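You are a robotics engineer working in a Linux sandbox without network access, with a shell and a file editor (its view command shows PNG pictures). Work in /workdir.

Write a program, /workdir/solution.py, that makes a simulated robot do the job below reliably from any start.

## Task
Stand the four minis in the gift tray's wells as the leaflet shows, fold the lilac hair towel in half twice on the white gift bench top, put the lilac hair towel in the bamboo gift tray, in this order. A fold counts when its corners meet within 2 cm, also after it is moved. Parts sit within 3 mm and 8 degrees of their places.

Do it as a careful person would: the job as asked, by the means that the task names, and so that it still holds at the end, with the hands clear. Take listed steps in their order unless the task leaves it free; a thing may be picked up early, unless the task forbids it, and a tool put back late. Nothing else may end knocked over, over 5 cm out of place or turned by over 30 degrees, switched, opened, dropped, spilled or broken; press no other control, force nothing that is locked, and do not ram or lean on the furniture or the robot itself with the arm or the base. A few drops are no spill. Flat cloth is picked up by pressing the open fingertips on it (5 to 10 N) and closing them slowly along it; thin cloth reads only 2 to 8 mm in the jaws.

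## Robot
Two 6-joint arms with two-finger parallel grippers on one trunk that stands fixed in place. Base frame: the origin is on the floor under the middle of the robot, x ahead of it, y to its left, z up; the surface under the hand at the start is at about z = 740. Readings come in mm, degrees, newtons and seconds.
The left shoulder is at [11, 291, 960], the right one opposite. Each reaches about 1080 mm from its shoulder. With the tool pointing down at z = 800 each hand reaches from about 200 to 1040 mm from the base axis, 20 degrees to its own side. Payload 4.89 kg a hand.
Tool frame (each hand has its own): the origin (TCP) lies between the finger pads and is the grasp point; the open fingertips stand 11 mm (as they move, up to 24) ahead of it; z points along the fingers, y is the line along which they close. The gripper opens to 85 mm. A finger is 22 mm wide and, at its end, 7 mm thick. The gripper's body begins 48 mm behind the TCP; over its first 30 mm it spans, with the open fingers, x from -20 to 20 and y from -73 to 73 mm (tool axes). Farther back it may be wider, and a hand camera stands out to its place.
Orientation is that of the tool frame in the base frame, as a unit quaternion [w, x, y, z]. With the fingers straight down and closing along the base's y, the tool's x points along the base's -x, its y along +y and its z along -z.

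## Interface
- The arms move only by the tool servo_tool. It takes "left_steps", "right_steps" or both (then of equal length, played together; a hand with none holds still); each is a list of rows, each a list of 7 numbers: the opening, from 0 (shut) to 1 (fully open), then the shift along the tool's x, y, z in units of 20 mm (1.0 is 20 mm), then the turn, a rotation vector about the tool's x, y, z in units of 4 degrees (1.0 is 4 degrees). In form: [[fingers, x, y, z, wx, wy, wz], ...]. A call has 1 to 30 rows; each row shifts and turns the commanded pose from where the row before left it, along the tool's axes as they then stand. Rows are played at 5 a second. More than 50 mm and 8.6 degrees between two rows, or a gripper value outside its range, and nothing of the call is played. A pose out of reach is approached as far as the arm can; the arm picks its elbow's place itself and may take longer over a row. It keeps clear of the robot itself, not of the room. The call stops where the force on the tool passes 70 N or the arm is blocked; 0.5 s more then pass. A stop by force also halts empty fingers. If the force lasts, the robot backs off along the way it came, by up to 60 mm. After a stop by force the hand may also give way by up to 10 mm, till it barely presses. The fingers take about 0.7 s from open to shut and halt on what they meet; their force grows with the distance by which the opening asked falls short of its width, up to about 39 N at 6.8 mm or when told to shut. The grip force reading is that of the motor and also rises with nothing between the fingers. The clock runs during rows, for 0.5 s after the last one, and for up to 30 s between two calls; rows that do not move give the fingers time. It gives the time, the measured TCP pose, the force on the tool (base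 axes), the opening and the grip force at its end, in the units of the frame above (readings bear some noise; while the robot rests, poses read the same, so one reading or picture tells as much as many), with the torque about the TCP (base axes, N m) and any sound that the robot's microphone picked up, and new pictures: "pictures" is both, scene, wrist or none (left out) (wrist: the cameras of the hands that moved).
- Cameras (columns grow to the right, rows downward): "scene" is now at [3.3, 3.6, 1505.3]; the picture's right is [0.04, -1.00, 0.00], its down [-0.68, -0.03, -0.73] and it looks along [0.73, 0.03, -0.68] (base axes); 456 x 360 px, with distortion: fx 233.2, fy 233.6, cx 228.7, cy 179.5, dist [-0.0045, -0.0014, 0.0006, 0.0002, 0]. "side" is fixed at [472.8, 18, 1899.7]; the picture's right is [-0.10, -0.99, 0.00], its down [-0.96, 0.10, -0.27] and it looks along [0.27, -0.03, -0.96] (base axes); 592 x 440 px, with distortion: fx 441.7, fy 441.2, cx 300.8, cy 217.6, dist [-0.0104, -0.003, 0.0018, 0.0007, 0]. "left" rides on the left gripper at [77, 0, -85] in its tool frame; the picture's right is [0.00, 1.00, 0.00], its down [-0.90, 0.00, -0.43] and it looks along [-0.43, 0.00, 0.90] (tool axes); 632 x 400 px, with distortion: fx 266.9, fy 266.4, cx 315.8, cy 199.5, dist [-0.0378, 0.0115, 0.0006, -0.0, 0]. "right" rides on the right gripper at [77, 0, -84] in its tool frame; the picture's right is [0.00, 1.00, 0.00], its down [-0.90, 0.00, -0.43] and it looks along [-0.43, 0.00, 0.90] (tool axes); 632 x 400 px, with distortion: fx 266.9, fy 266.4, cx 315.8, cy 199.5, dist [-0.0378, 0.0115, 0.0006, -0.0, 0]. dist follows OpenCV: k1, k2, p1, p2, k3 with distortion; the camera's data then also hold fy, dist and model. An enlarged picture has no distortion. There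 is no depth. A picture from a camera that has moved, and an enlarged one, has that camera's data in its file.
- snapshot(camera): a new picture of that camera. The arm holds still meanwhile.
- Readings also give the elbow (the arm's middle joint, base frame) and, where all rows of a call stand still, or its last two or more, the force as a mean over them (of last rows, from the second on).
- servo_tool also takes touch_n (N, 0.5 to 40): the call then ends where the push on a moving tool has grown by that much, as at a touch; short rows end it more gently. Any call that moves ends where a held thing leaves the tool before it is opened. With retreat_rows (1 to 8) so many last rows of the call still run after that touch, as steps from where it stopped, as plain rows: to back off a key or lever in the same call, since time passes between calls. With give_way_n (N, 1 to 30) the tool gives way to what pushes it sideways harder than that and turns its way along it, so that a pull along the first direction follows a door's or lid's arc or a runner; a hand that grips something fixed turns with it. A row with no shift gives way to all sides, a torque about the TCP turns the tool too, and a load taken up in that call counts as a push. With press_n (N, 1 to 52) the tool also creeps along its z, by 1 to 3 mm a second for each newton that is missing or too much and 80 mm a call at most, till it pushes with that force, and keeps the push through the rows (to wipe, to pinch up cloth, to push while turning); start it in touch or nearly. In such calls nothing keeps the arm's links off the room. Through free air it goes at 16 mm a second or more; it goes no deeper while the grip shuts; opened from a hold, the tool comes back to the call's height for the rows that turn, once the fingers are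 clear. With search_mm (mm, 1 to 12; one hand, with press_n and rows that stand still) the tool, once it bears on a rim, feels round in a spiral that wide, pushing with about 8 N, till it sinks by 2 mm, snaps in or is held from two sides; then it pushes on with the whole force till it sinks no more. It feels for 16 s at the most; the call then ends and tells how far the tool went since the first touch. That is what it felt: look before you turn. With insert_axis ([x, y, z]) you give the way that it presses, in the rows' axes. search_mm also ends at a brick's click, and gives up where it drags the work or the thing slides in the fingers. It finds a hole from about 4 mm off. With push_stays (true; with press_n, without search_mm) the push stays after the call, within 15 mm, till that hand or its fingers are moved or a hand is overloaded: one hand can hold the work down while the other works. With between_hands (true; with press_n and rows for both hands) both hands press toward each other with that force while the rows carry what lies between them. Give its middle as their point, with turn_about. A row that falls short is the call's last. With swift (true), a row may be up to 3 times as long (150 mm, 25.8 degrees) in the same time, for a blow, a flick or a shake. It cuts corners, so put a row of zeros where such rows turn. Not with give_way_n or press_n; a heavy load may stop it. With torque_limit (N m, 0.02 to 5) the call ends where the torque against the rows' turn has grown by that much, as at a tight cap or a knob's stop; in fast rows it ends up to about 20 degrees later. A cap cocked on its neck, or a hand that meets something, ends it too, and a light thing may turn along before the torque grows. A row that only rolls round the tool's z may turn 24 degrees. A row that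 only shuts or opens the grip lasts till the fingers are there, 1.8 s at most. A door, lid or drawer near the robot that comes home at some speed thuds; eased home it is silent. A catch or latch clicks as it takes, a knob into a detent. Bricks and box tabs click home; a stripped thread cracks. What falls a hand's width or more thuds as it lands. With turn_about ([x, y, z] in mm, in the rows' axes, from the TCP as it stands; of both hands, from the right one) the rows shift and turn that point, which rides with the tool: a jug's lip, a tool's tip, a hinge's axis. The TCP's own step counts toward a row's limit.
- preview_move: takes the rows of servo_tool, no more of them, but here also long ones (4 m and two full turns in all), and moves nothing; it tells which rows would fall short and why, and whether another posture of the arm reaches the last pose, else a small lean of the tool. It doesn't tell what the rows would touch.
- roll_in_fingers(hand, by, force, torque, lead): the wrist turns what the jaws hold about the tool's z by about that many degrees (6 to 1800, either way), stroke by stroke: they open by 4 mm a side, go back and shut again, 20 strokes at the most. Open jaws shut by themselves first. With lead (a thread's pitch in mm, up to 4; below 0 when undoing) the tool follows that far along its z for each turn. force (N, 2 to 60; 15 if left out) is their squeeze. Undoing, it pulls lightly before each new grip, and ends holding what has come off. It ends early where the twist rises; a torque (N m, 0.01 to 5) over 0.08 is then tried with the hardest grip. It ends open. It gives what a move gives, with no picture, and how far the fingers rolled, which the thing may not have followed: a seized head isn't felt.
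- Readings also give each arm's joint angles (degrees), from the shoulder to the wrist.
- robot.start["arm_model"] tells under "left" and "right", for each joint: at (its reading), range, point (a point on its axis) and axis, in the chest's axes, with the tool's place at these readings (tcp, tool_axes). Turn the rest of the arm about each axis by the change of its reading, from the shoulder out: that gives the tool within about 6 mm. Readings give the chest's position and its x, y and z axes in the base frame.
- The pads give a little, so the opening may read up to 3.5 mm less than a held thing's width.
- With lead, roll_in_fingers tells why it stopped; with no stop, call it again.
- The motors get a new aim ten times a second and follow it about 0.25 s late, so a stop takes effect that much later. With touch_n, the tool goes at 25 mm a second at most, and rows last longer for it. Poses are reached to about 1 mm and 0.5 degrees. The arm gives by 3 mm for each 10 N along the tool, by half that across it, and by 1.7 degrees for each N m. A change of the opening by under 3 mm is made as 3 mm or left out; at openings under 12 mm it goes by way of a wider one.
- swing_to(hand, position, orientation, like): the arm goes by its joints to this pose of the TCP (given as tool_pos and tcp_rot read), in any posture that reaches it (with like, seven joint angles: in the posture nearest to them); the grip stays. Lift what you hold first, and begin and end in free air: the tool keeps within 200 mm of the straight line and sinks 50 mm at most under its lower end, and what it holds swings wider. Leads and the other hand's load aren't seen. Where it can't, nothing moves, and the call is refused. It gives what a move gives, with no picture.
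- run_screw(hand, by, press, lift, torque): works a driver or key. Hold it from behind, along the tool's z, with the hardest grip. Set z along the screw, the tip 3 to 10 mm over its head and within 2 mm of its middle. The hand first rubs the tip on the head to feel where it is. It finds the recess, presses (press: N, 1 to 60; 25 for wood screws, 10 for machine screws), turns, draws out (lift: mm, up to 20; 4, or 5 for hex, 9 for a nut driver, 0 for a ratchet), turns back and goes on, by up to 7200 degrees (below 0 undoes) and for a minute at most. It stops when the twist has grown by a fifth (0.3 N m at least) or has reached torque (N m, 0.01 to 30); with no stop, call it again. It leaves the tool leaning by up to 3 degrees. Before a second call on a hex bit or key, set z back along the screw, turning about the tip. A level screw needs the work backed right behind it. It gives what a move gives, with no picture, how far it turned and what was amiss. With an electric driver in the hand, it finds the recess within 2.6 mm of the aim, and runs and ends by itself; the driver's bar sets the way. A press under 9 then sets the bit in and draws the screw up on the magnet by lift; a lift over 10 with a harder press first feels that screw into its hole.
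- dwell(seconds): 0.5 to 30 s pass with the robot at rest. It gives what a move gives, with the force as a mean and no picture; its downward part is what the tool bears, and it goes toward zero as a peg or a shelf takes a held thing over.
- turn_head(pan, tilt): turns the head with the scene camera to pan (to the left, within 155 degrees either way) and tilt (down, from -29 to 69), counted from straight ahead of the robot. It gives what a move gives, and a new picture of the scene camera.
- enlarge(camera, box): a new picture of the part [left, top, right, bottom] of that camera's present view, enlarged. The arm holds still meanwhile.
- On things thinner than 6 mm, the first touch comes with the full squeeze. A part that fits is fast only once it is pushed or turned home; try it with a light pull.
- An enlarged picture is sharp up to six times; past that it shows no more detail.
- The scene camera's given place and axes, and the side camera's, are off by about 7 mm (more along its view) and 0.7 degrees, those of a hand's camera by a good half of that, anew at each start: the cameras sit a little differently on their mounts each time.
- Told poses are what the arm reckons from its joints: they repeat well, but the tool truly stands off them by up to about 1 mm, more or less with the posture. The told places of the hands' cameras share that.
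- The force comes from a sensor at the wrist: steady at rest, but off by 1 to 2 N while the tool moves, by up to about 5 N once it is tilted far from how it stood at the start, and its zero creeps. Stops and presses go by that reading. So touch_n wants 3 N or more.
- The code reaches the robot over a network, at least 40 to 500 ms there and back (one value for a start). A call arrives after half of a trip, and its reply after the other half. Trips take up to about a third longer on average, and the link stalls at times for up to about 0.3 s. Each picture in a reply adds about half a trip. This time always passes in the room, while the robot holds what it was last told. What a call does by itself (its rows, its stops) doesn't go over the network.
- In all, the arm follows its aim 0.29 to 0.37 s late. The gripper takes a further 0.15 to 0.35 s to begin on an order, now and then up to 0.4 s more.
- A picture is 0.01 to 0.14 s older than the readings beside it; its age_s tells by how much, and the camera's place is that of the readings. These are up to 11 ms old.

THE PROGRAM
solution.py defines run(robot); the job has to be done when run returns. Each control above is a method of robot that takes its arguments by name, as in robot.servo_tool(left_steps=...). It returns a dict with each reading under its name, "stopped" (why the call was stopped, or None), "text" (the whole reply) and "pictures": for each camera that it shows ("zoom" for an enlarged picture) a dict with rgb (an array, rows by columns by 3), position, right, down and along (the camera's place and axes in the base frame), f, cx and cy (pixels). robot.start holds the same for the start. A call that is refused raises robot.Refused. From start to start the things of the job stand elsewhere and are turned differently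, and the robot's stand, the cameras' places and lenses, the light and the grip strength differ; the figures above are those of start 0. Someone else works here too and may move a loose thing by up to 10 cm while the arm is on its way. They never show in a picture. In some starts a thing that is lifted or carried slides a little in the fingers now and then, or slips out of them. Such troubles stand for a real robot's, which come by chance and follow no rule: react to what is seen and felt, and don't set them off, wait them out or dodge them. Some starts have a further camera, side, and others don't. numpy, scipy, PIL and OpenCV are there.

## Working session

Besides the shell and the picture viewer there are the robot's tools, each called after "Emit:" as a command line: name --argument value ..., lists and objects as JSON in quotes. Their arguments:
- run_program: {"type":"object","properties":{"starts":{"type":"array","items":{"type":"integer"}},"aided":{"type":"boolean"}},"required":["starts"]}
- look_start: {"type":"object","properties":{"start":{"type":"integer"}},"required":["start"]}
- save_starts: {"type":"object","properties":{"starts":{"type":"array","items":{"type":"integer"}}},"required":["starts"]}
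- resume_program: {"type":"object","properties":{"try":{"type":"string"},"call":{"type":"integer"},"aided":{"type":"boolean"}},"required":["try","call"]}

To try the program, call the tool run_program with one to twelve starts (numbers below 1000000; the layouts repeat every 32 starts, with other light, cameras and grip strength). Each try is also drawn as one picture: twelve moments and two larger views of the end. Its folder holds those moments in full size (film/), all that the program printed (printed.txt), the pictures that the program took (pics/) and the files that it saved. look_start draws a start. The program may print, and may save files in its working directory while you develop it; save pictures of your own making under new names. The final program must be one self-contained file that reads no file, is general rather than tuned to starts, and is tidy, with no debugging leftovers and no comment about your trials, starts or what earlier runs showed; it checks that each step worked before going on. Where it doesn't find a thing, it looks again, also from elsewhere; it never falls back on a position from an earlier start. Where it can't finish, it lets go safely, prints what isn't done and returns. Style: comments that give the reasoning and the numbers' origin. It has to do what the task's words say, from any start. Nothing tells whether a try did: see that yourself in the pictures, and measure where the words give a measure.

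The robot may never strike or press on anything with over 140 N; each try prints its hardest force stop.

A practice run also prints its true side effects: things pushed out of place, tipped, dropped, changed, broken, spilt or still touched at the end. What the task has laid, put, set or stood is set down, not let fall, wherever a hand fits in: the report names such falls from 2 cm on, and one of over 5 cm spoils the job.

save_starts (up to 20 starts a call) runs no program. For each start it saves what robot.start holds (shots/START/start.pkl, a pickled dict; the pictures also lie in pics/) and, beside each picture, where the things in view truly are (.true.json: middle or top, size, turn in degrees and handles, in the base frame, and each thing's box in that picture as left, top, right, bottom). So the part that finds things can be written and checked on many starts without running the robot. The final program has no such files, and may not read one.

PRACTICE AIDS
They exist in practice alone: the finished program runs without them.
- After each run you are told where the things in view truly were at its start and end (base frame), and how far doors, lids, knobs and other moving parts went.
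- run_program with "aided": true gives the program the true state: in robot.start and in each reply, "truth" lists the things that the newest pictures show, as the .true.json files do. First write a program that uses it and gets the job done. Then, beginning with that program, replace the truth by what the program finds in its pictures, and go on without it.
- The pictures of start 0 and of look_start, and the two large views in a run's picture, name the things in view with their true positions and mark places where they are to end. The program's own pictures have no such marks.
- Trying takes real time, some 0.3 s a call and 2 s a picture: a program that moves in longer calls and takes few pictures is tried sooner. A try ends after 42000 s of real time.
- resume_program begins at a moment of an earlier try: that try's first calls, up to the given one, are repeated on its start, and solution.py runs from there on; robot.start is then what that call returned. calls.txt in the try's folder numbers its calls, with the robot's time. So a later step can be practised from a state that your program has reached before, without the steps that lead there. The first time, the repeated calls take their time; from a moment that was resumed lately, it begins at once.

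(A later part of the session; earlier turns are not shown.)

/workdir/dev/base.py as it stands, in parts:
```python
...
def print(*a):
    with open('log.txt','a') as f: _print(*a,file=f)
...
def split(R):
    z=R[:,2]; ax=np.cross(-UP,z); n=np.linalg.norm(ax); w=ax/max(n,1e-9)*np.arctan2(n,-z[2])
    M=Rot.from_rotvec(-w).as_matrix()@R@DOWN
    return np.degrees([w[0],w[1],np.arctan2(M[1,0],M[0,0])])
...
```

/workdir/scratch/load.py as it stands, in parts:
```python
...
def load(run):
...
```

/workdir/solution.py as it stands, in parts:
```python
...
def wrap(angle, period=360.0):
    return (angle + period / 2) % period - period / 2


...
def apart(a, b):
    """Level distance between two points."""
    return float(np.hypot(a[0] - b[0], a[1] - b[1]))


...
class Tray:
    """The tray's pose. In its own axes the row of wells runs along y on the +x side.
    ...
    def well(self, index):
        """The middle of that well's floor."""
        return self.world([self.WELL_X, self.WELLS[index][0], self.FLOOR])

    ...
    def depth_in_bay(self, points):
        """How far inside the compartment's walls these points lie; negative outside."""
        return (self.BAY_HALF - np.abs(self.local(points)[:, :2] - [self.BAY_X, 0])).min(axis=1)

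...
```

Emit:
run_program --starts '[20,21,22,23,24,25,26,27,28,29,30,31]'

```text
start 20: the program ran to its end; ended at 664 s after 302 calls; force stops 0; side effects: none; picture: runs/036_start20/film.png
truly, at the start (base frame, mm): bamboo gift tray middle [813.0, -245.0, 756.0], turned -168.0 degrees; green mini shampoo bottle middle [859.0, -444.0, 784.0], turned -1.0 degrees; orange mini conditioner bottle middle [652.0, -466.0, 784.0], turned 133.0 degrees; brown mini hair oil bottle middle [862.0, -494.0, 774.0], turned -82.0 degrees; pink mini hair mask jar middle [939.0, -451.0, 763.0], turned 94.0 degrees; lilac hair towel middle [798.0, 213.0, 743.0], its own corners [[607.0, 34.0, 743.0], [891.0, -33.0, 743.0], [993.0, 394.0, 743.0], [701.0, 460.0, 745.0]], 99% lying open; white gift bench top top [910.0, 0.0, 740.0], turned -90.0 degrees; bamboo gift tray top [844.0, -238.0, 746.0], turned -168.0 degrees
truly, at the end (base frame, mm): bamboo gift tray middle [813.0, -245.0, 756.0], turned -168.0 degrees; green mini shampoo bottle middle [737.0, -356.0, 790.0], turned -167.0 degrees; orange mini conditioner bottle middle [724.0, -297.0, 790.0], turned -167.0 degrees; brown mini hair oil bottle middle [712.0, -239.0, 780.0], turned -165.0 degrees; pink mini hair mask jar middle [699.0, -179.0, 769.0], turned -165.0 degrees; lilac hair towel middle [853.0, -228.0, 759.0], its own corners [[891.0, -103.0, 760.0], [887.0, -108.0, 768.0], [896.0, -118.0, 749.0], [890.0, -108.0, 754.0]], 26% lying open; white gift bench top top [910.0, 0.0, 740.0], turned -90.0 degrees; bamboo gift tray top [844.0, -238.0, 746.0], turned -168.0 degrees
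Trouble: stopped in row 7 (right hand): the held thing left the tool; the commanded pose is now the measured one.
Done.

start 21: the program ran to its end; ended at 476 s after 247 calls; force stops 0; side effects: none; picture: runs/036_start21/film.png
truly, at the start (base frame, mm): bamboo gift tray middle [834.0, -244.0, 756.0], turned 8.0 degrees; green mini shampoo bottle middle [736.0, -566.0, 784.0], turned -72.0 degrees; orange mini conditioner bottle middle [687.0, -452.0, 784.0], turned -93.0 degrees; brown mini hair oil bottle middle [940.0, -492.0, 774.0], turned 113.0 degrees; pink mini hair mask jar middle [871.0, -473.0, 763.0], turned -48.0 degrees; lilac hair towel middle [905.0, 229.0, 743.0], its own corners [[717.0, 47.0, 743.0], [1002.0, -15.0, 743.0], [1096.0, 413.0, 743.0], [804.0, 474.0, 745.0]], 99% lying open; white gift bench top top [960.0, 0.0, 740.0], turned -90.0 degrees; bamboo gift tray top [803.0, -248.0, 746.0], turned 8.0 degrees
truly, at the end (base frame, mm): bamboo gift tray middle [834.0, -244.0, 756.0], turned 8.0 degrees; green mini shampoo bottle middle [919.0, -139.0, 790.0], turned 11.0 degrees; orange mini conditioner bottle middle [927.0, -199.0, 790.0], turned 7.0 degrees; brown mini hair oil bottle middle [936.0, -256.0, 780.0], turned 8.0 degrees; pink mini hair mask jar middle [943.0, -318.0, 769.0], turned 6.0 degrees; lilac hair towel middle [810.0, -232.0, 758.0], its own corners [[865.0, -120.0, 763.0], [862.0, -124.0, 769.0], [864.0, -118.0, 749.0], [861.0, -113.0, 760.0]], 26% lying open; white gift bench top top [960.0, 0.0, 740.0], turned -90.0 degrees; bamboo gift tray top [803.0, -248.0, 746.0], turned 8.0 degrees
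Done.

start 22: the program ran to its end; ended at 558 s after 264 calls; force stops 0; side effects: none; picture: runs/036_start22/film.png
truly, at the start (base frame, mm): bamboo gift tray middle [886.0, -337.0, 756.0], turned -90.0 degrees; green mini shampoo bottle middle [696.0, -314.0, 784.0], turned -91.0 degrees; orange mini conditioner bottle middle [904.0, -549.0, 784.0], turned 108.0 degrees; brown mini hair oil bottle middle [791.0, -549.0, 774.0], turned 75.0 degrees; pink mini hair mask jar middle [769.0, -645.0, 763.0], turned 35.0 degrees; lilac hair towel middle [847.0, 94.0, 743.0], its own corners [[670.0, -99.0, 743.0], [959.0, -144.0, 743.0], [1027.0, 289.0, 743.0], [732.0, 333.0, 745.0]], 99% lying open; white gift bench top top [960.0, -100.0, 740.0], turned -90.0 degrees; bamboo gift tray top [886.0, -306.0, 746.0], turned -90.0 degrees
truly, at the end (base frame, mm): bamboo gift tray middle [885.0, -339.0, 756.0], turned -91.0 degrees; green mini shampoo bottle middle [977.0, -438.0, 790.0], turned -92.0 degrees; orange mini conditioner bottle middle [915.0, -437.0, 790.0], turned -90.0 degrees; brown mini hair oil bottle middle [858.0, -437.0, 780.0], turned -90.0 degrees; pink mini hair mask jar middle [795.0, -435.0, 769.0], turned -89.0 degrees; lilac hair towel middle [875.0, -304.0, 758.0], its own corners [[767.0, -238.0, 761.0], [769.0, -240.0, 768.0], [774.0, -233.0, 749.0], [766.0, -234.0, 755.0]], 26% lying open; white gift bench top top [960.0, -100.0, 740.0], turned -90.0 degrees; bamboo gift tray top [885.0, -307.0, 746.0], turned -91.0 degrees
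Done.

start 23: the program ran to its end; ended at 629 s after 300 calls; force stops 0; side effects: none; picture: runs/036_start23/film.png
truly, at the start (base frame, mm): bamboo gift tray middle [818.0, -225.0, 756.0], turned -92.0 degrees; green mini shampoo bottle middle [717.0, -466.0, 784.0], turned 148.0 degrees; orange mini conditioner bottle middle [636.0, -248.0, 784.0], turned -153.0 degrees; brown mini hair oil bottle middle [743.0, -405.0, 774.0], turned -106.0 degrees; pink mini hair mask jar middle [931.0, -448.0, 763.0], turned -143.0 degrees; lilac hair towel middle [884.0, 223.0, 743.0], its own corners [[782.0, -18.0, 743.0], [1069.0, 36.0, 743.0], [989.0, 467.0, 743.0], [696.0, 410.0, 745.0]], 99% lying open; white gift bench top top [910.0, 0.0, 740.0], turned -90.0 degrees; bamboo gift tray top [819.0, -193.0, 746.0], turned -92.0 degrees
truly, at the end (base frame, mm): bamboo gift tray middle [817.0, -225.0, 756.0], turned -92.0 degrees; green mini shampoo bottle middle [905.0, -328.0, 790.0], turned -92.0 degrees; orange mini conditioner bottle middle [845.0, -325.0, 790.0], turned -91.0 degrees; brown mini hair oil bottle middle [786.0, -322.0, 780.0], turned -93.0 degrees; pink mini hair mask jar middle [724.0, -320.0, 769.0], turned -93.0 degrees; lilac hair towel middle [817.0, -190.0, 758.0], its own corners [[707.0, -121.0, 759.0], [708.0, -122.0, 767.0], [722.0, -118.0, 749.0], [715.0, -116.0, 755.0]], 26% lying open; white gift bench top top [910.0, 0.0, 740.0], turned -90.0 degrees; bamboo gift tray top [819.0, -194.0, 746.0], turned -92.0 degrees
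Trouble: the brown hair oil has slid in the fingers.
Trouble: the pink hair mask is not in the fingers.
Done.

start 24: the program ran to its end; ended at 573 s after 269 calls; force stops 0; side effects: none; picture: runs/036_start24/film.png
truly, at the start (base frame, mm): bamboo gift tray middle [770.0, -322.0, 756.0], turned -89.0 degrees; green mini shampoo bottle middle [858.0, -522.0, 784.0], turned -47.0 degrees; orange mini conditioner bottle middle [906.0, -634.0, 784.0], turned -96.0 degrees; brown mini hair oil bottle middle [956.0, -496.0, 774.0], turned -102.0 degrees; pink mini hair mask jar middle [752.0, -542.0, 763.0], turned 130.0 degrees; lilac hair towel middle [850.0, 138.0, 743.0], its own corners [[645.0, -25.0, 743.0], [923.0, -115.0, 743.0], [1058.0, 303.0, 743.0], [773.0, 392.0, 745.0]], 99% lying open; white gift bench top top [910.0, -100.0, 740.0], turned -90.0 degrees; bamboo gift tray top [770.0, -290.0, 746.0], turned -89.0 degrees
truly, at the end (base frame, mm): bamboo gift tray middle [770.0, -322.0, 756.0], turned -89.0 degrees; green mini shampoo bottle middle [863.0, -419.0, 790.0], turned -89.0 degrees; orange mini conditioner bottle middle [802.0, -419.0, 790.0], turned -90.0 degrees; brown mini hair oil bottle middle [745.0, -421.0, 780.0], turned -92.0 degrees; pink mini hair mask jar middle [682.0, -421.0, 769.0], turned -89.0 degrees; lilac hair towel middle [759.0, -288.0, 758.0], its own corners [[649.0, -220.0, 761.0], [655.0, -219.0, 768.0], [659.0, -218.0, 749.0], [648.0, -223.0, 755.0]], 26% lying open; white gift bench top top [910.0, -100.0, 740.0], turned -90.0 degrees; bamboo gift tray top [769.0, -290.0, 746.0], turned -89.0 degrees
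Done.

start 25: the program ran to its end; ended at 455 s after 257 calls; force stops 0; side effects: none; picture: runs/036_start25/film.png
truly, at the start (base frame, mm): bamboo gift tray middle [784.0, -325.0, 756.0], turned -85.0 degrees; green mini shampoo bottle middle [708.0, -538.0, 784.0], turned 68.0 degrees; orange mini conditioner bottle middle [815.0, -655.0, 784.0], turned -106.0 degrees; brown mini hair oil bottle middle [896.0, -533.0, 774.0], turned -59.0 degrees; pink mini hair mask jar middle [809.0, -565.0, 763.0], turned 164.0 degrees; lilac hair towel middle [862.0, 143.0, 743.0], its own corners [[703.0, -65.0, 743.0], [995.0, -84.0, 743.0], [1024.0, 353.0, 743.0], [725.0, 370.0, 745.0]], 99% lying open; white gift bench top top [910.0, -100.0, 740.0], turned -90.0 degrees; bamboo gift tray top [781.0, -294.0, 746.0], turned -85.0 degrees
truly, at the end (base frame, mm): bamboo gift tray middle [784.0, -325.0, 756.0], turned -85.0 degrees; green mini shampoo bottle middle [886.0, -414.0, 790.0], turned -84.0 degrees; orange mini conditioner bottle middle [825.0, -420.0, 790.0], turned -86.0 degrees; brown mini hair oil bottle middle [767.0, -426.0, 780.0], turned -82.0 degrees; pink mini hair mask jar middle [705.0, -432.0, 769.0], turned -84.0 degrees; lilac hair towel middle [769.0, -293.0, 758.0], its own corners [[660.0, -231.0, 761.0], [662.0, -231.0, 767.0], [663.0, -231.0, 749.0], [654.0, -235.0, 756.0]], 26% lying open; white gift bench top top [910.0, -100.0, 740.0], turned -90.0 degrees; bamboo gift tray top [781.0, -294.0, 746.0], turned -85.0 degrees
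Done.

start 26: the program ran to its end; ended at 504 s after 268 calls; force stops 0; side effects: none; picture: runs/036_start26/film.png
truly, at the start (base frame, mm): bamboo gift tray middle [752.0, -328.0, 756.0], turned 89.0 degrees; green mini shampoo bottle middle [691.0, -525.0, 784.0], turned 109.0 degrees; orange mini conditioner bottle middle [865.0, -610.0, 784.0], turned 122.0 degrees; brown mini hair oil bottle middle [794.0, -564.0, 774.0], turned -164.0 degrees; pink mini hair mask jar middle [739.0, -659.0, 763.0], turned -3.0 degrees; lilac hair towel middle [851.0, 114.0, 743.0], its own corners [[671.0, -76.0, 743.0], [958.0, -126.0, 743.0], [1034.0, 306.0, 743.0], [740.0, 355.0, 745.0]], 99% lying open; white gift bench top top [910.0, -100.0, 740.0], turned -90.0 degrees; bamboo gift tray top [752.0, -359.0, 746.0], turned 89.0 degrees
truly, at the end (base frame, mm): bamboo gift tray middle [753.0, -328.0, 756.0], turned 89.0 degrees; green mini shampoo bottle middle [661.0, -228.0, 790.0], turned 91.0 degrees; orange mini conditioner bottle middle [723.0, -229.0, 790.0], turned 89.0 degrees; brown mini hair oil bottle middle [781.0, -231.0, 780.0], turned 89.0 degrees; pink mini hair mask jar middle [843.0, -232.0, 769.0], turned 85.0 degrees; lilac hair towel middle [746.0, -353.0, 758.0], its own corners [[640.0, -284.0, 760.0], [647.0, -282.0, 768.0], [643.0, -282.0, 749.0], [636.0, -289.0, 756.0]], 26% lying open; white gift bench top top [910.0, -100.0, 740.0], turned -90.0 degrees; bamboo gift tray top [752.0, -359.0, 746.0], turned 89.0 degrees
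Done.

start 27: the program ran to its end; ended at 461 s after 256 calls; force stops 0; side effects: none; picture: runs/036_start27/film.png
truly, at the start (base frame, mm): bamboo gift tray middle [777.0, -203.0, 756.0], turned -93.0 degrees; green mini shampoo bottle middle [730.0, -388.0, 784.0], turned -45.0 degrees; orange mini conditioner bottle middle [945.0, -465.0, 784.0], turned -175.0 degrees; brown mini hair oil bottle middle [885.0, -398.0, 774.0], turned -115.0 degrees; pink mini hair mask jar middle [734.0, -472.0, 763.0], turned -91.0 degrees; lilac hair towel middle [877.0, 250.0, 744.0], its own corners [[716.0, 43.0, 743.0], [1003.0, 21.0, 749.0], [1042.0, 458.0, 743.0], [743.0, 479.0, 744.0]], 98% lying open; white gift bench top top [910.0, 50.0, 740.0], turned -90.0 degrees; bamboo gift tray top [778.0, -172.0, 746.0], turned -93.0 degrees
truly, at the end (base frame, mm): bamboo gift tray middle [777.0, -203.0, 756.0], turned -93.0 degrees; green mini shampoo bottle middle [864.0, -306.0, 790.0], turned -93.0 degrees; orange mini conditioner bottle middle [804.0, -302.0, 790.0], turned -92.0 degrees; brown mini hair oil bottle middle [745.0, -300.0, 780.0], turned -89.0 degrees; pink mini hair mask jar middle [683.0, -297.0, 769.0], turned -93.0 degrees; lilac hair towel middle [769.0, -166.0, 758.0], its own corners [[663.0, -96.0, 761.0], [670.0, -94.0, 769.0], [671.0, -90.0, 749.0], [663.0, -93.0, 755.0]], 26% lying open; white gift bench top top [910.0, 50.0, 740.0], turned -90.0 degrees; bamboo gift tray top [778.0, -172.0, 746.0], turned -93.0 degrees
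Done.

start 28: the program ran to its end; ended at 450 s after 251 calls; force stops 0; side effects: none; picture: runs/036_start28/film.png
truly, at the start (base frame, mm): bamboo gift tray middle [813.0, -325.0, 756.0], turned -86.0 degrees; green mini shampoo bottle middle [817.0, -600.0, 784.0], turned -6.0 degrees; orange mini conditioner bottle middle [701.0, -569.0, 784.0], turned 29.0 degrees; brown mini hair oil bottle middle [887.0, -522.0, 774.0], turned 20.0 degrees; pink mini hair mask jar middle [819.0, -519.0, 763.0], turned -73.0 degrees; lilac hair towel middle [836.0, 94.0, 743.0], its own corners [[686.0, -120.0, 743.0], [978.0, -128.0, 743.0], [989.0, 311.0, 743.0], [690.0, 316.0, 745.0]], 99% lying open; white gift bench top top [910.0, -100.0, 740.0], turned -90.0 degrees; bamboo gift tray top [811.0, -294.0, 746.0], turned -86.0 degrees
truly, at the end (base frame, mm): bamboo gift tray middle [812.0, -325.0, 756.0], turned -87.0 degrees; green mini shampoo bottle middle [911.0, -417.0, 790.0], turned -88.0 degrees; orange mini conditioner bottle middle [849.0, -420.0, 790.0], turned -86.0 degrees; brown mini hair oil bottle middle [791.0, -424.0, 780.0], turned -85.0 degrees; pink mini hair mask jar middle [729.0, -427.0, 769.0], turned -86.0 degrees; lilac hair towel middle [802.0, -288.0, 758.0], its own corners [[691.0, -227.0, 761.0], [699.0, -224.0, 768.0], [695.0, -226.0, 749.0], [688.0, -229.0, 756.0]], 26% lying open; white gift bench top top [910.0, -100.0, 740.0], turned -90.0 degrees; bamboo gift tray top [810.0, -294.0, 746.0], turned -87.0 degrees
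Done.

start 29: the program ran to its end; ended at 669 s after 279 calls; force stops 0; side effects: none; picture: runs/036_start29/film.png
truly, at the start (base frame, mm): bamboo gift tray middle [842.0, -295.0, 756.0], turned -92.0 degrees; green mini shampoo bottle middle [720.0, -488.0, 784.0], turned 165.0 degrees; orange mini conditioner bottle middle [852.0, -581.0, 784.0], turned -154.0 degrees; brown mini hair oil bottle middle [962.0, -480.0, 774.0], turned 155.0 degrees; pink mini hair mask jar middle [898.0, -489.0, 763.0], turned 109.0 degrees; lilac hair towel middle [840.0, 179.0, 743.0], its own corners [[670.0, -20.0, 743.0], [960.0, -55.0, 743.0], [1013.0, 380.0, 743.0], [716.0, 413.0, 745.0]], 99% lying open; white gift bench top top [910.0, -50.0, 740.0], turned -90.0 degrees; bamboo gift tray top [843.0, -264.0, 746.0], turned -92.0 degrees
truly, at the end (base frame, mm): bamboo gift tray middle [842.0, -298.0, 756.0], turned -93.0 degrees; green mini shampoo bottle middle [929.0, -401.0, 790.0], turned -95.0 degrees; orange mini conditioner bottle middle [869.0, -397.0, 790.0], turned -92.0 degrees; brown mini hair oil bottle middle [811.0, -395.0, 780.0], turned -92.0 degrees; pink mini hair mask jar middle [750.0, -390.0, 769.0], turned -90.0 degrees; lilac hair towel middle [835.0, -261.0, 758.0], its own corners [[730.0, -186.0, 761.0], [737.0, -186.0, 768.0], [738.0, -187.0, 749.0], [732.0, -186.0, 755.0]], 26% lying open; white gift bench top top [910.0, -50.0, 740.0], turned -90.0 degrees; bamboo gift tray top [844.0, -267.0, 746.0], turned -93.0 degrees
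Done.

start 30: the program ran to its end; ended at 521 s after 270 calls; force stops 0; side effects: none; picture: runs/036_start30/film.png
truly, at the start (base frame, mm): bamboo gift tray middle [772.0, -200.0, 756.0], turned -97.0 degrees; green mini shampoo bottle middle [929.0, -410.0, 784.0], turned 176.0 degrees; orange mini conditioner bottle middle [705.0, -506.0, 784.0], turned -40.0 degrees; brown mini hair oil bottle middle [960.0, -251.0, 774.0], turned -123.0 degrees; pink mini hair mask jar middle [842.0, -440.0, 763.0], turned 31.0 degrees; lilac hair towel middle [874.0, 260.0, 743.0], its own corners [[674.0, 91.0, 743.0], [954.0, 9.0, 743.0], [1078.0, 430.0, 743.0], [790.0, 512.0, 745.0]], 99% lying open; white gift bench top top [910.0, 50.0, 740.0], turned -90.0 degrees; bamboo gift tray top [776.0, -169.0, 746.0], turned -97.0 degrees
truly, at the end (base frame, mm): bamboo gift tray middle [772.0, -200.0, 756.0], turned -97.0 degrees; green mini shampoo bottle middle [851.0, -309.0, 790.0], turned -97.0 degrees; orange mini conditioner bottle middle [790.0, -302.0, 790.0], turned -97.0 degrees; brown mini hair oil bottle middle [733.0, -294.0, 780.0], turned -97.0 degrees; pink mini hair mask jar middle [673.0, -286.0, 769.0], turned -96.0 degrees; lilac hair towel middle [769.0, -162.0, 758.0], its own corners [[671.0, -83.0, 761.0], [681.0, -80.0, 768.0], [673.0, -79.0, 749.0], [669.0, -81.0, 756.0]], 26% lying open; white gift bench top top [910.0, 50.0, 740.0], turned -90.0 degrees; bamboo gift tray top [776.0, -169.0, 746.0], turned -97.0 degrees
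Done.

start 31: the program ran to its end; ended at 482 s after 262 calls; force stops 0; side effects: none; picture: runs/036_start31/film.png
truly, at the start (base frame, mm): bamboo gift tray middle [804.0, -320.0, 756.0], turned -3.0 degrees; green mini shampoo bottle middle [942.0, -615.0, 784.0], turned -38.0 degrees; orange mini conditioner bottle middle [834.0, -618.0, 784.0], turned -41.0 degrees; brown mini hair oil bottle middle [853.0, -518.0, 774.0], turned -8.0 degrees; pink mini hair mask jar middle [730.0, -620.0, 763.0], turned -22.0 degrees; lilac hair towel middle [843.0, 127.0, 743.0], its own corners [[645.0, -45.0, 743.0], [927.0, -122.0, 743.0], [1044.0, 300.0, 743.0], [755.0, 377.0, 745.0]], 99% lying open; white gift bench top top [910.0, -100.0, 740.0], turned -90.0 degrees; bamboo gift tray top [772.0, -318.0, 746.0], turned -3.0 degrees
truly, at the end (base frame, mm): bamboo gift tray middle [804.0, -320.0, 756.0], turned -3.0 degrees; green mini shampoo bottle middle [908.0, -232.0, 790.0], turned -4.0 degrees; orange mini conditioner bottle middle [903.0, -292.0, 790.0], turned -3.0 degrees; brown mini hair oil bottle middle [900.0, -351.0, 780.0], turned -5.0 degrees; pink mini hair mask jar middle [897.0, -414.0, 769.0], turned -6.0 degrees; lilac hair towel middle [780.0, -305.0, 759.0], its own corners [[856.0, -205.0, 761.0], [850.0, -207.0, 768.0], [853.0, -202.0, 749.0], [854.0, -204.0, 755.0]], 25% lying open; white gift bench top top [910.0, -100.0, 740.0], turned -90.0 degrees; bamboo gift tray top [772.0, -318.0, 746.0], turned -3.0 degrees
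Done.
```

```bash
cd /workdir && cat > scratch/t46.py <<'E'
exec(open('/workdir/scratch/load.py').read())
from itertools import combinations
E={20:((813,-245,-168),(813,-245,-168),[(737,-356,790,-167),(724,-297,790,-167),(712,-239,780,-165),(699,-179,769,-165)],[[891,-103,760],[887,-108,768],[896,-118,749],[890,-108,754]]),
21:((834,-244,8),(834,-244,8),[(919,-139,790,11),(927,-199,790,7),(936,-256,780,8),(943,-318,769,6)],[[865,-120,763],[862,-124,769],[864,-118,749],[861,-113,760]]),
22:((886,-337,-90),(885,-339,-91),[(977,-438,790,-92),(915,-437,790,-90),(858,-437,780,-90),(795,-435,769,-89)],[[767,-238,761],[769,-240,768],[774,-233,749],[766,-234,755]]),
23:((818,-225,-92),(817,-225,-92),[(905,-328,790,-92),(845,-325,790,-91),(786,-322,780,-93),(724,-320,769,-93)],[[707,-121,759],[708,-122,767],[722,-118,749],[715,-116,755]]),
24:((770,-322,-89),(770,-322,-89),[(863,-419,790,-89),(802,-419,790,-90),(745,-421,780,-92),(682,-421,769,-89)],[[649,-220,761],[655,-219,768],[659,-218,749],[648,-223,755]]),
25:((784,-325,-85),(784,-325,-85),[(886,-414,790,-84),(825,-420,790,-86),(767,-426,780,-82),(705,-432,769,-84)],[[660,-231,761],[662,-231,767],[663,-231,749],[654,-235,756]]),
26:((752,-328,89),(753,-328,89),[(661,-228,790,91),(723,-229,790,89),(781,-231,780,89),(843,-232,769,85)],[[640,-284,760],[647,-282,768],[643,-282,749],[636,-289,756]]),
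27:((777,-203,-93),(777,-203,-93),[(864,-306,790,-93),(804,-302,790,-92),(745,-300,780,-89),(683,-297,769,-93)],[[663,-96,761],[670,-94,769],[671,-90,749],[663,-93,755]]),
28:((813,-325,-86),(812,-325,-87),[(911,-417,790,-88),(849,-420,790,-86),(791,-424,780,-85),(729,-427,769,-86)],[[691,-227,761],[699,-224,768],[695,-226,749],[688,-229,756]]),
29:((842,-295,-92),(842,-298,-93),[(929,-401,790,-95),(869,-397,790,-92),(811,-395,780,-92),(750,-390,769,-90)],[[730,-186,761],[737,-186,768],[738,-187,749],[732,-186,755]]),
30:((772,-200,-97),(772,-200,-97),[(851,-309,790,-97),(790,-302,790,-97),(733,-294,780,-97),(673,-286,769,-96)],[[671,-83,761],[681,-80,768],[673,-79,749],[669,-81,756]]),
31:((804,-320,-3),(804,-320,-3),[(908,-232,790,-4),(903,-292,790,-3),(900,-351,780,-5),(897,-414,769,-6)],[[856,-205,761],[850,-207,768],[853,-202,749],[854,-204,755]])}
for s,(t0,t,M,C) in E.items():
    T=Tray(*t); C=np.array(C,float)
    print(s,'tray moved %.1f'%apart(t0,t),'| mini off %.1f mm'%max(apart(m,T.well(i)) for i,m in enumerate(M)),'%.0f deg'%max(abs(wrap(m[3]-t[2])) for m in M),
      '| corners level %.1f, 3D %.1f'%(max(apart(a,b) for a,b in combinations(C,2)),max(np.linalg.norm(a-b) for a,b in combinations(C,2))),'| inside bay %.0f'%T.depth_in_bay(C).min())
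E
python3 scratch/t46.py; md5sum solution.py runs/036_start20/solution.py; python3 tools/lint.py
python3 - <<'E'
import cv2,numpy as np,glob
ims=[]
for s in range(20,32):
    f=sorted(glob.glob(f'/workdir/runs/036_start{s}/pics/*zoom*.png'))[-1]; im=cv2.resize(cv2.imread(f),(456,360)); cv2.putText(im,str(s),(8,345),0,1,(0,0,255),2); ims.append(im)
cv2.imwrite('/workdir/scratch/ends036.png',np.vstack([np.hstack(ims[i:i+4]) for i in (0,4,8)]))
E
```

```text
20 tray moved 0.0 | mini off 1.1 mm 3 deg | corners level 15.8, 3D 23.3 | inside bay 5
21 tray moved 0.0 | mini off 1.2 mm 3 deg | corners level 11.0, 3D 21.0 | inside bay 2
22 tray moved 2.2 | mini off 1.0 mm 2 deg | corners level 8.6, 3D 20.9 | inside bay 7
23 tray moved 1.0 | mini off 2.4 mm 1 deg | corners level 15.3, 3D 23.2 | inside bay 14
24 tray moved 0.0 | mini off 2.0 mm 3 deg | corners level 12.1, 3D 19.4 | inside bay 8
25 tray moved 0.0 | mini off 1.5 mm 3 deg | corners level 9.8, 3D 18.0 | inside bay 6
26 tray moved 1.0 | mini off 0.8 mm 4 deg | corners level 13.0, 3D 19.4 | inside bay 10
27 tray moved 0.0 | mini off 1.0 mm 4 deg | corners level 10.0, 3D 20.4 | inside bay 8
28 tray moved 1.0 | mini off 1.4 mm 2 deg | corners level 12.1, 3D 19.5 | inside bay 9
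29 tray moved 3.0 | mini off 1.8 mm 3 deg | corners level 8.1, 3D 19.1 | inside bay 10
30 tray moved 0.0 | mini off 2.0 mm 1 deg | corners level 12.0, 3D 20.6 | inside bay 11
31 tray moved 0.0 | mini off 1.3 mm 3 deg | corners level 6.3, 3D 19.9 | inside bay 8
a32f73455677348b2c8f1858902028ac  solution.py
a32f73455677348b2c8f1858902028ac  runs/036_start20/solution.py
long lines []
unused ['_', '__init__', 'run']
```

View /workdir/scratch/ends036.png

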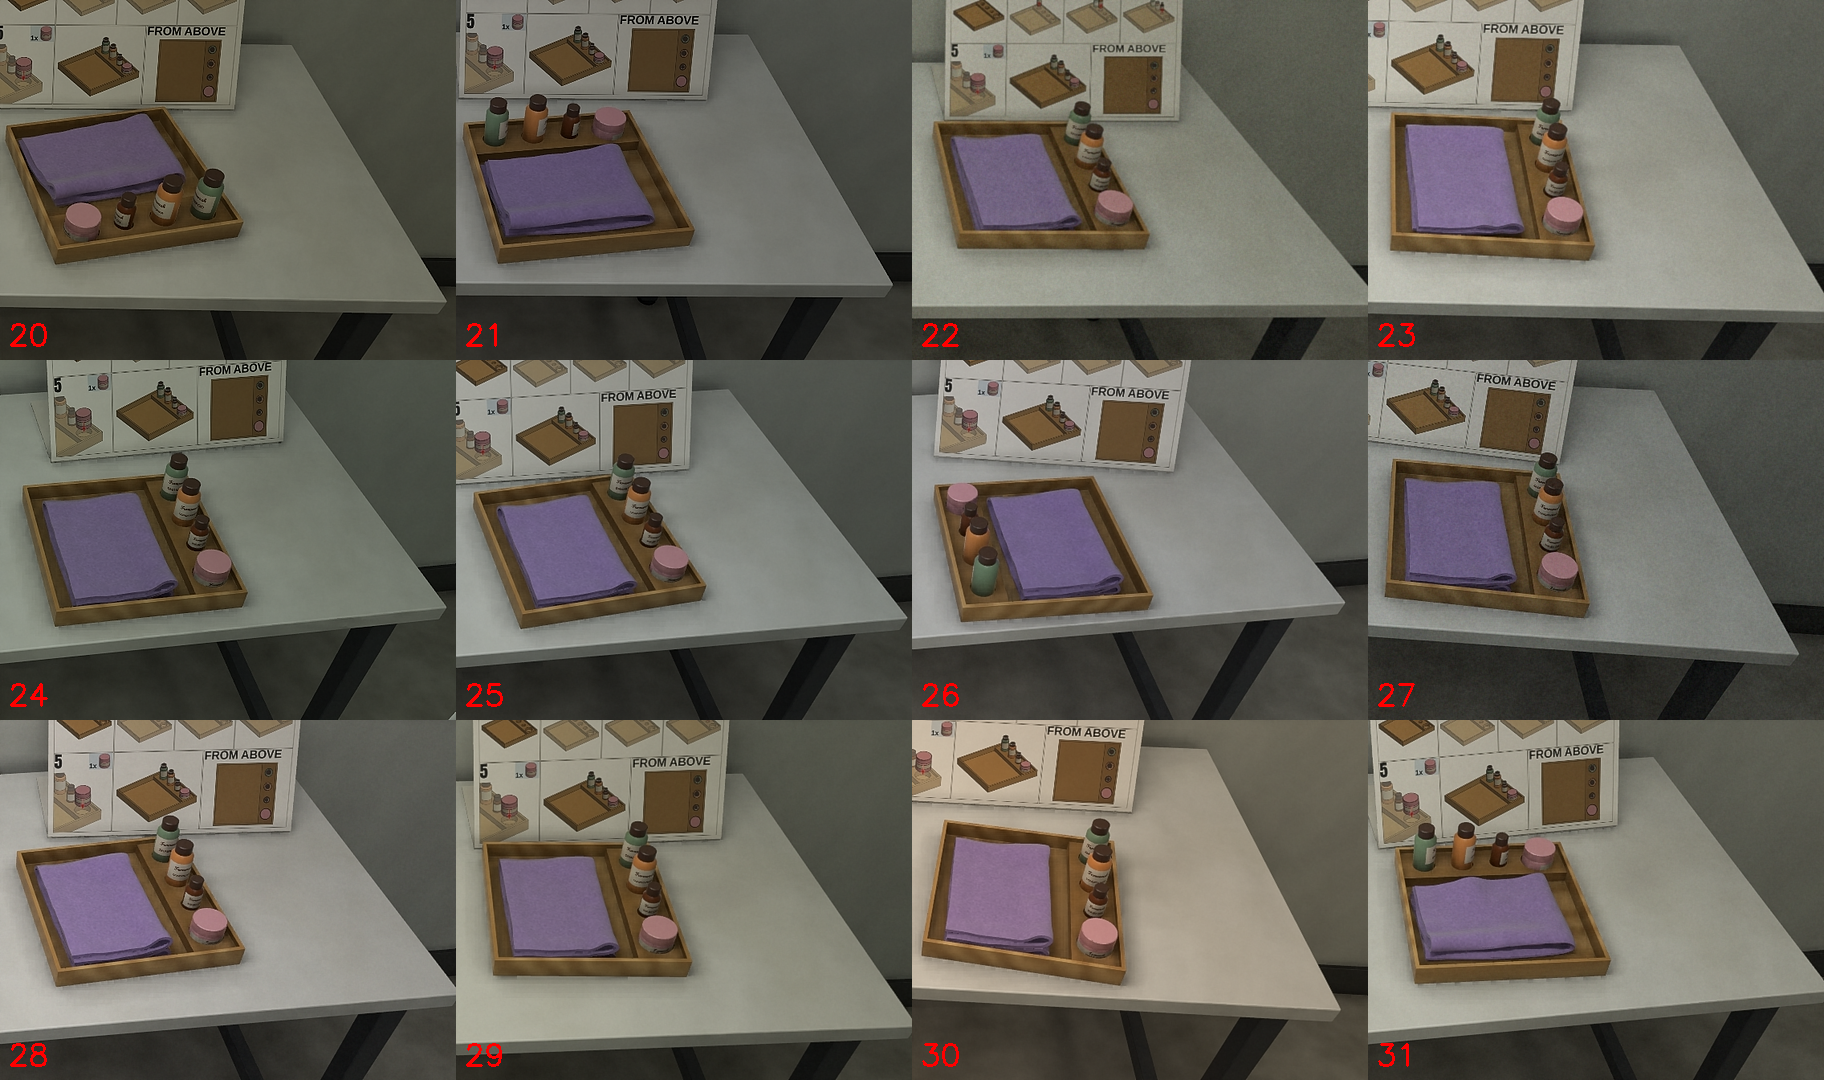

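View /workdir/runs/036_start20/film.png

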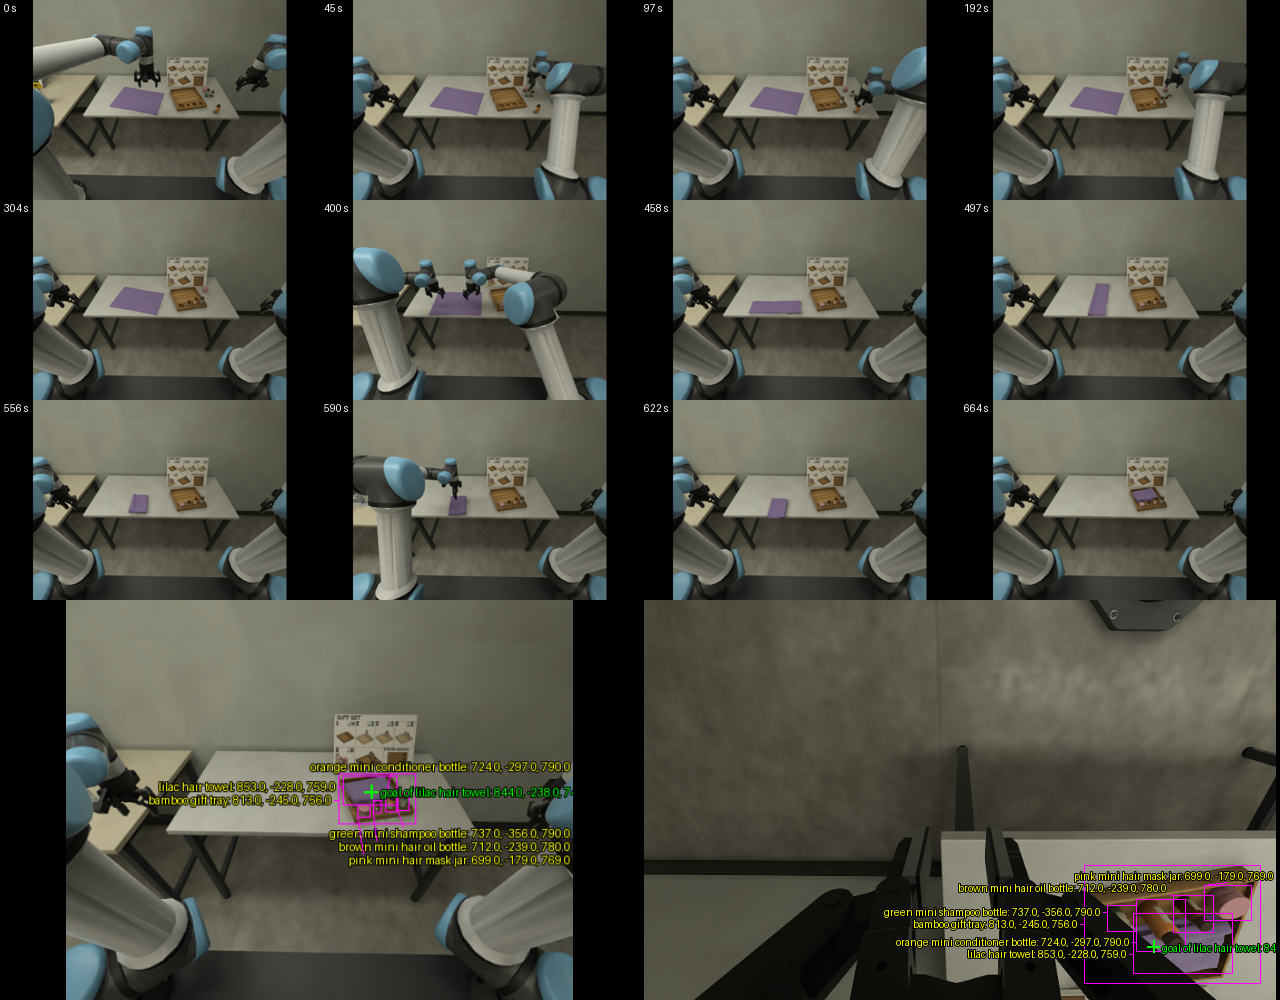

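```bash
cd /workdir && cat > scratch/t47.py <<'E'
exec(open('/workdir/scratch/load.py').read())
from itertools import combinations
E={7040:((811,-180,-92),[(901,-281,-92),(841,-278,-92),(782,-277,-89),(721,-275,-92)],[[698,-73,761],[707,-73,769],[704,-68,749],[697,-68,755]]),
7073:((819,-138,-100),[(893,-250,-100),(834,-240,-101),(777,-229,-98),(716,-219,-100)],[[721,-11,760],[725,-10,767],[728,-15,749],[718,-17,755]]),
7106:((880,-323,-179),[(784,-417,178),(782,-356,179),(782,-297,178),(780,-235,-177)],[[983,-207,760],[982,-215,768],[983,-210,749],[979,-204,756]]),
7140:((802,-176,-89),[(897,-271,-88),(837,-272,-90),(778,-274,-90),(716,-276,-91)],[[689,-79,760],[695,-76,768],[691,-77,749],[685,-84,756]]),
7173:((779,-293,-90),[(871,-392,-90),(810,-391,-90),(752,-390,-89),(690,-391,-91)],[[666,-184,761],[671,-184,768],[667,-183,749],[661,-184,756]]),
7208:((810,-159,-83),[(914,-246,-82),(853,-252,-84),(796,-258,-84),(734,-267,-82)],[[680,-71,761],[687,-68,768],[688,-67,749],[681,-69,755]]),
7242:((817,-135,-91),[(909,-233,-91),(849,-232,-89),(790,-232,-87),(728,-232,-90)],[[698,-31,761],[706,-30,769],[706,-26,749],[699,-28,755]]),
7276:((791,-143,-101),[(862,-257,-101),(803,-245,-101),(747,-234,-98),(685,-222,-102)],[[698,-19,761],[708,-19,769],[701,-18,749],[698,-16,756]])}
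for s,(t,M,C) in E.items():
    T=Tray(*t); C=np.array(C,float)
    print(s,'mini off %.1f mm'%max(apart(m,T.well(i)) for i,m in enumerate(M)),'%.0f deg'%max(abs(wrap(m[2]-t[2])) for m in M),
      '| corners level %.1f, 3D %.1f'%(max(apart(a,b) for a,b in combinations(C,2)),max(np.linalg.norm(a-b) for a,b in combinations(C,2))))
rows=[]
for r in ('036_start20','036_start23','035_start7106','035_start7140'):
    F=sorted(glob.glob(f'/workdir/runs/{r}/pics/*zoom*.png'))[2:11]; ims=[]
    for f in F:
        im=cv2.resize(cv2.imread(f)[40:330,60:420],(220,178)); cv2.putText(im,r[9:]+' '+f.split('/')[-1][:3],(4,170),0,.5,(0,0,255),1); ims.append(im)
    rows.append(np.hstack(ims))
cv2.imwrite('/workdir/scratch/slips036.png',np.clip(np.vstack(rows)*1.4,0,255).astype(np.uint8))
E
python3 scratch/t47.py
```

```text
7040 mini off 1.8 mm 3 deg | corners level 11.2, 3D 20.8
7073 mini off 1.4 mm 2 deg | corners level 10.2, 3D 18.9
7106 mini off 1.8 mm 3 deg | corners level 11.4, 3D 19.7
7140 mini off 2.0 mm 2 deg | corners level 12.8, 3D 19.4
7173 mini off 1.6 mm 1 deg | corners level 10.0, 3D 19.4
7208 mini off 1.6 mm 1 deg | corners level 8.9, 3D 19.1
7242 mini off 2.4 mm 4 deg | corners level 9.4, 3D 20.4
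7276 mini off 1.8 mm 3 deg | corners level 10.4, 3D 21.2
```

View /workdir/scratch/slips036.png

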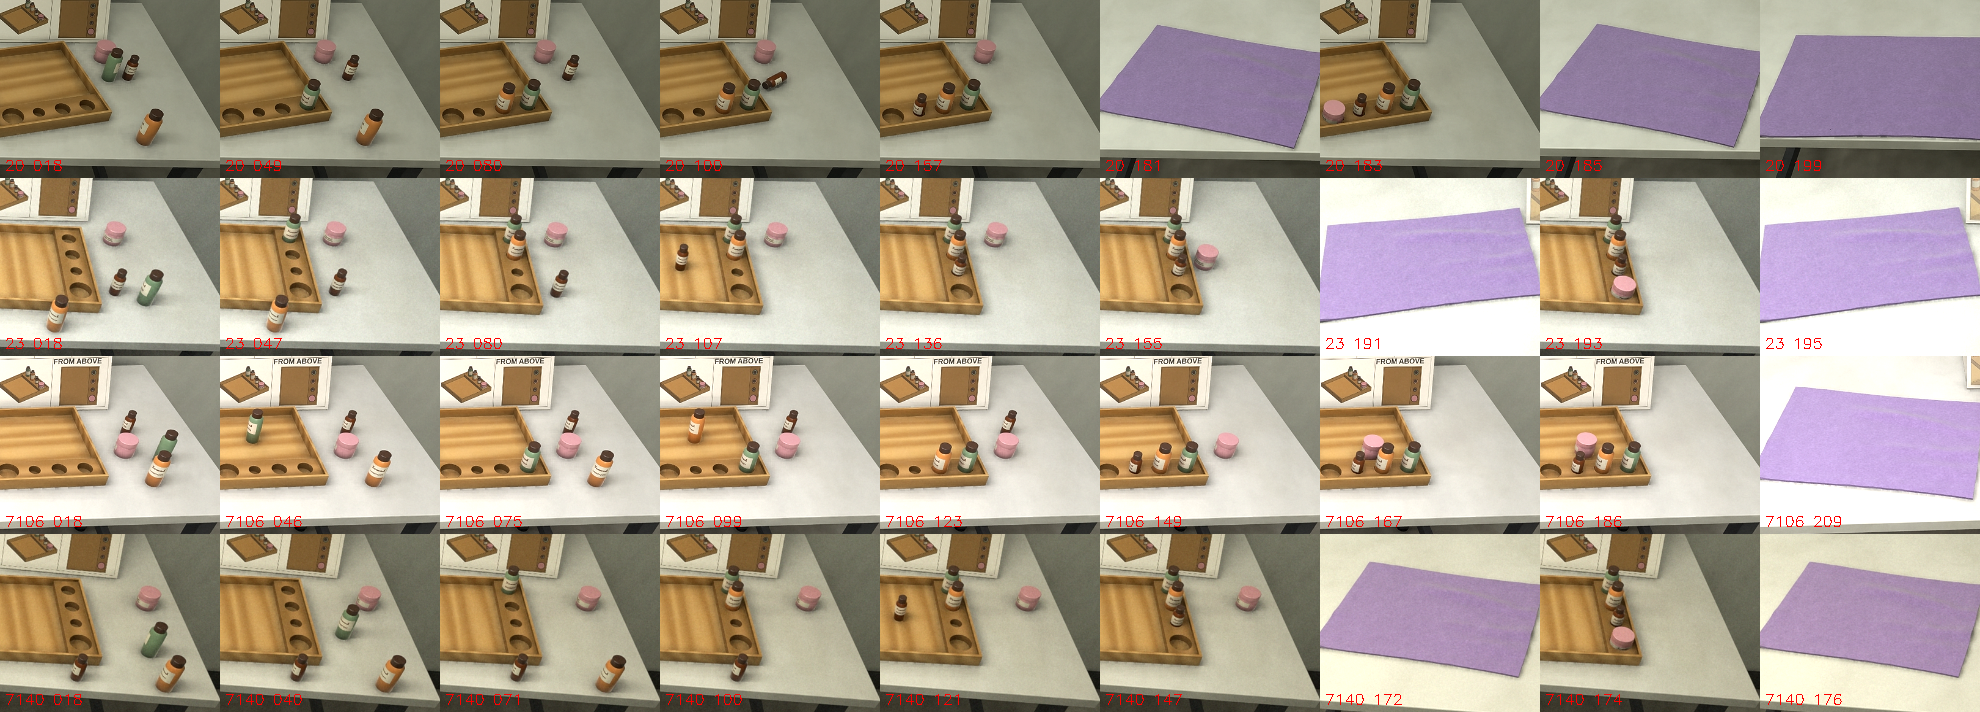

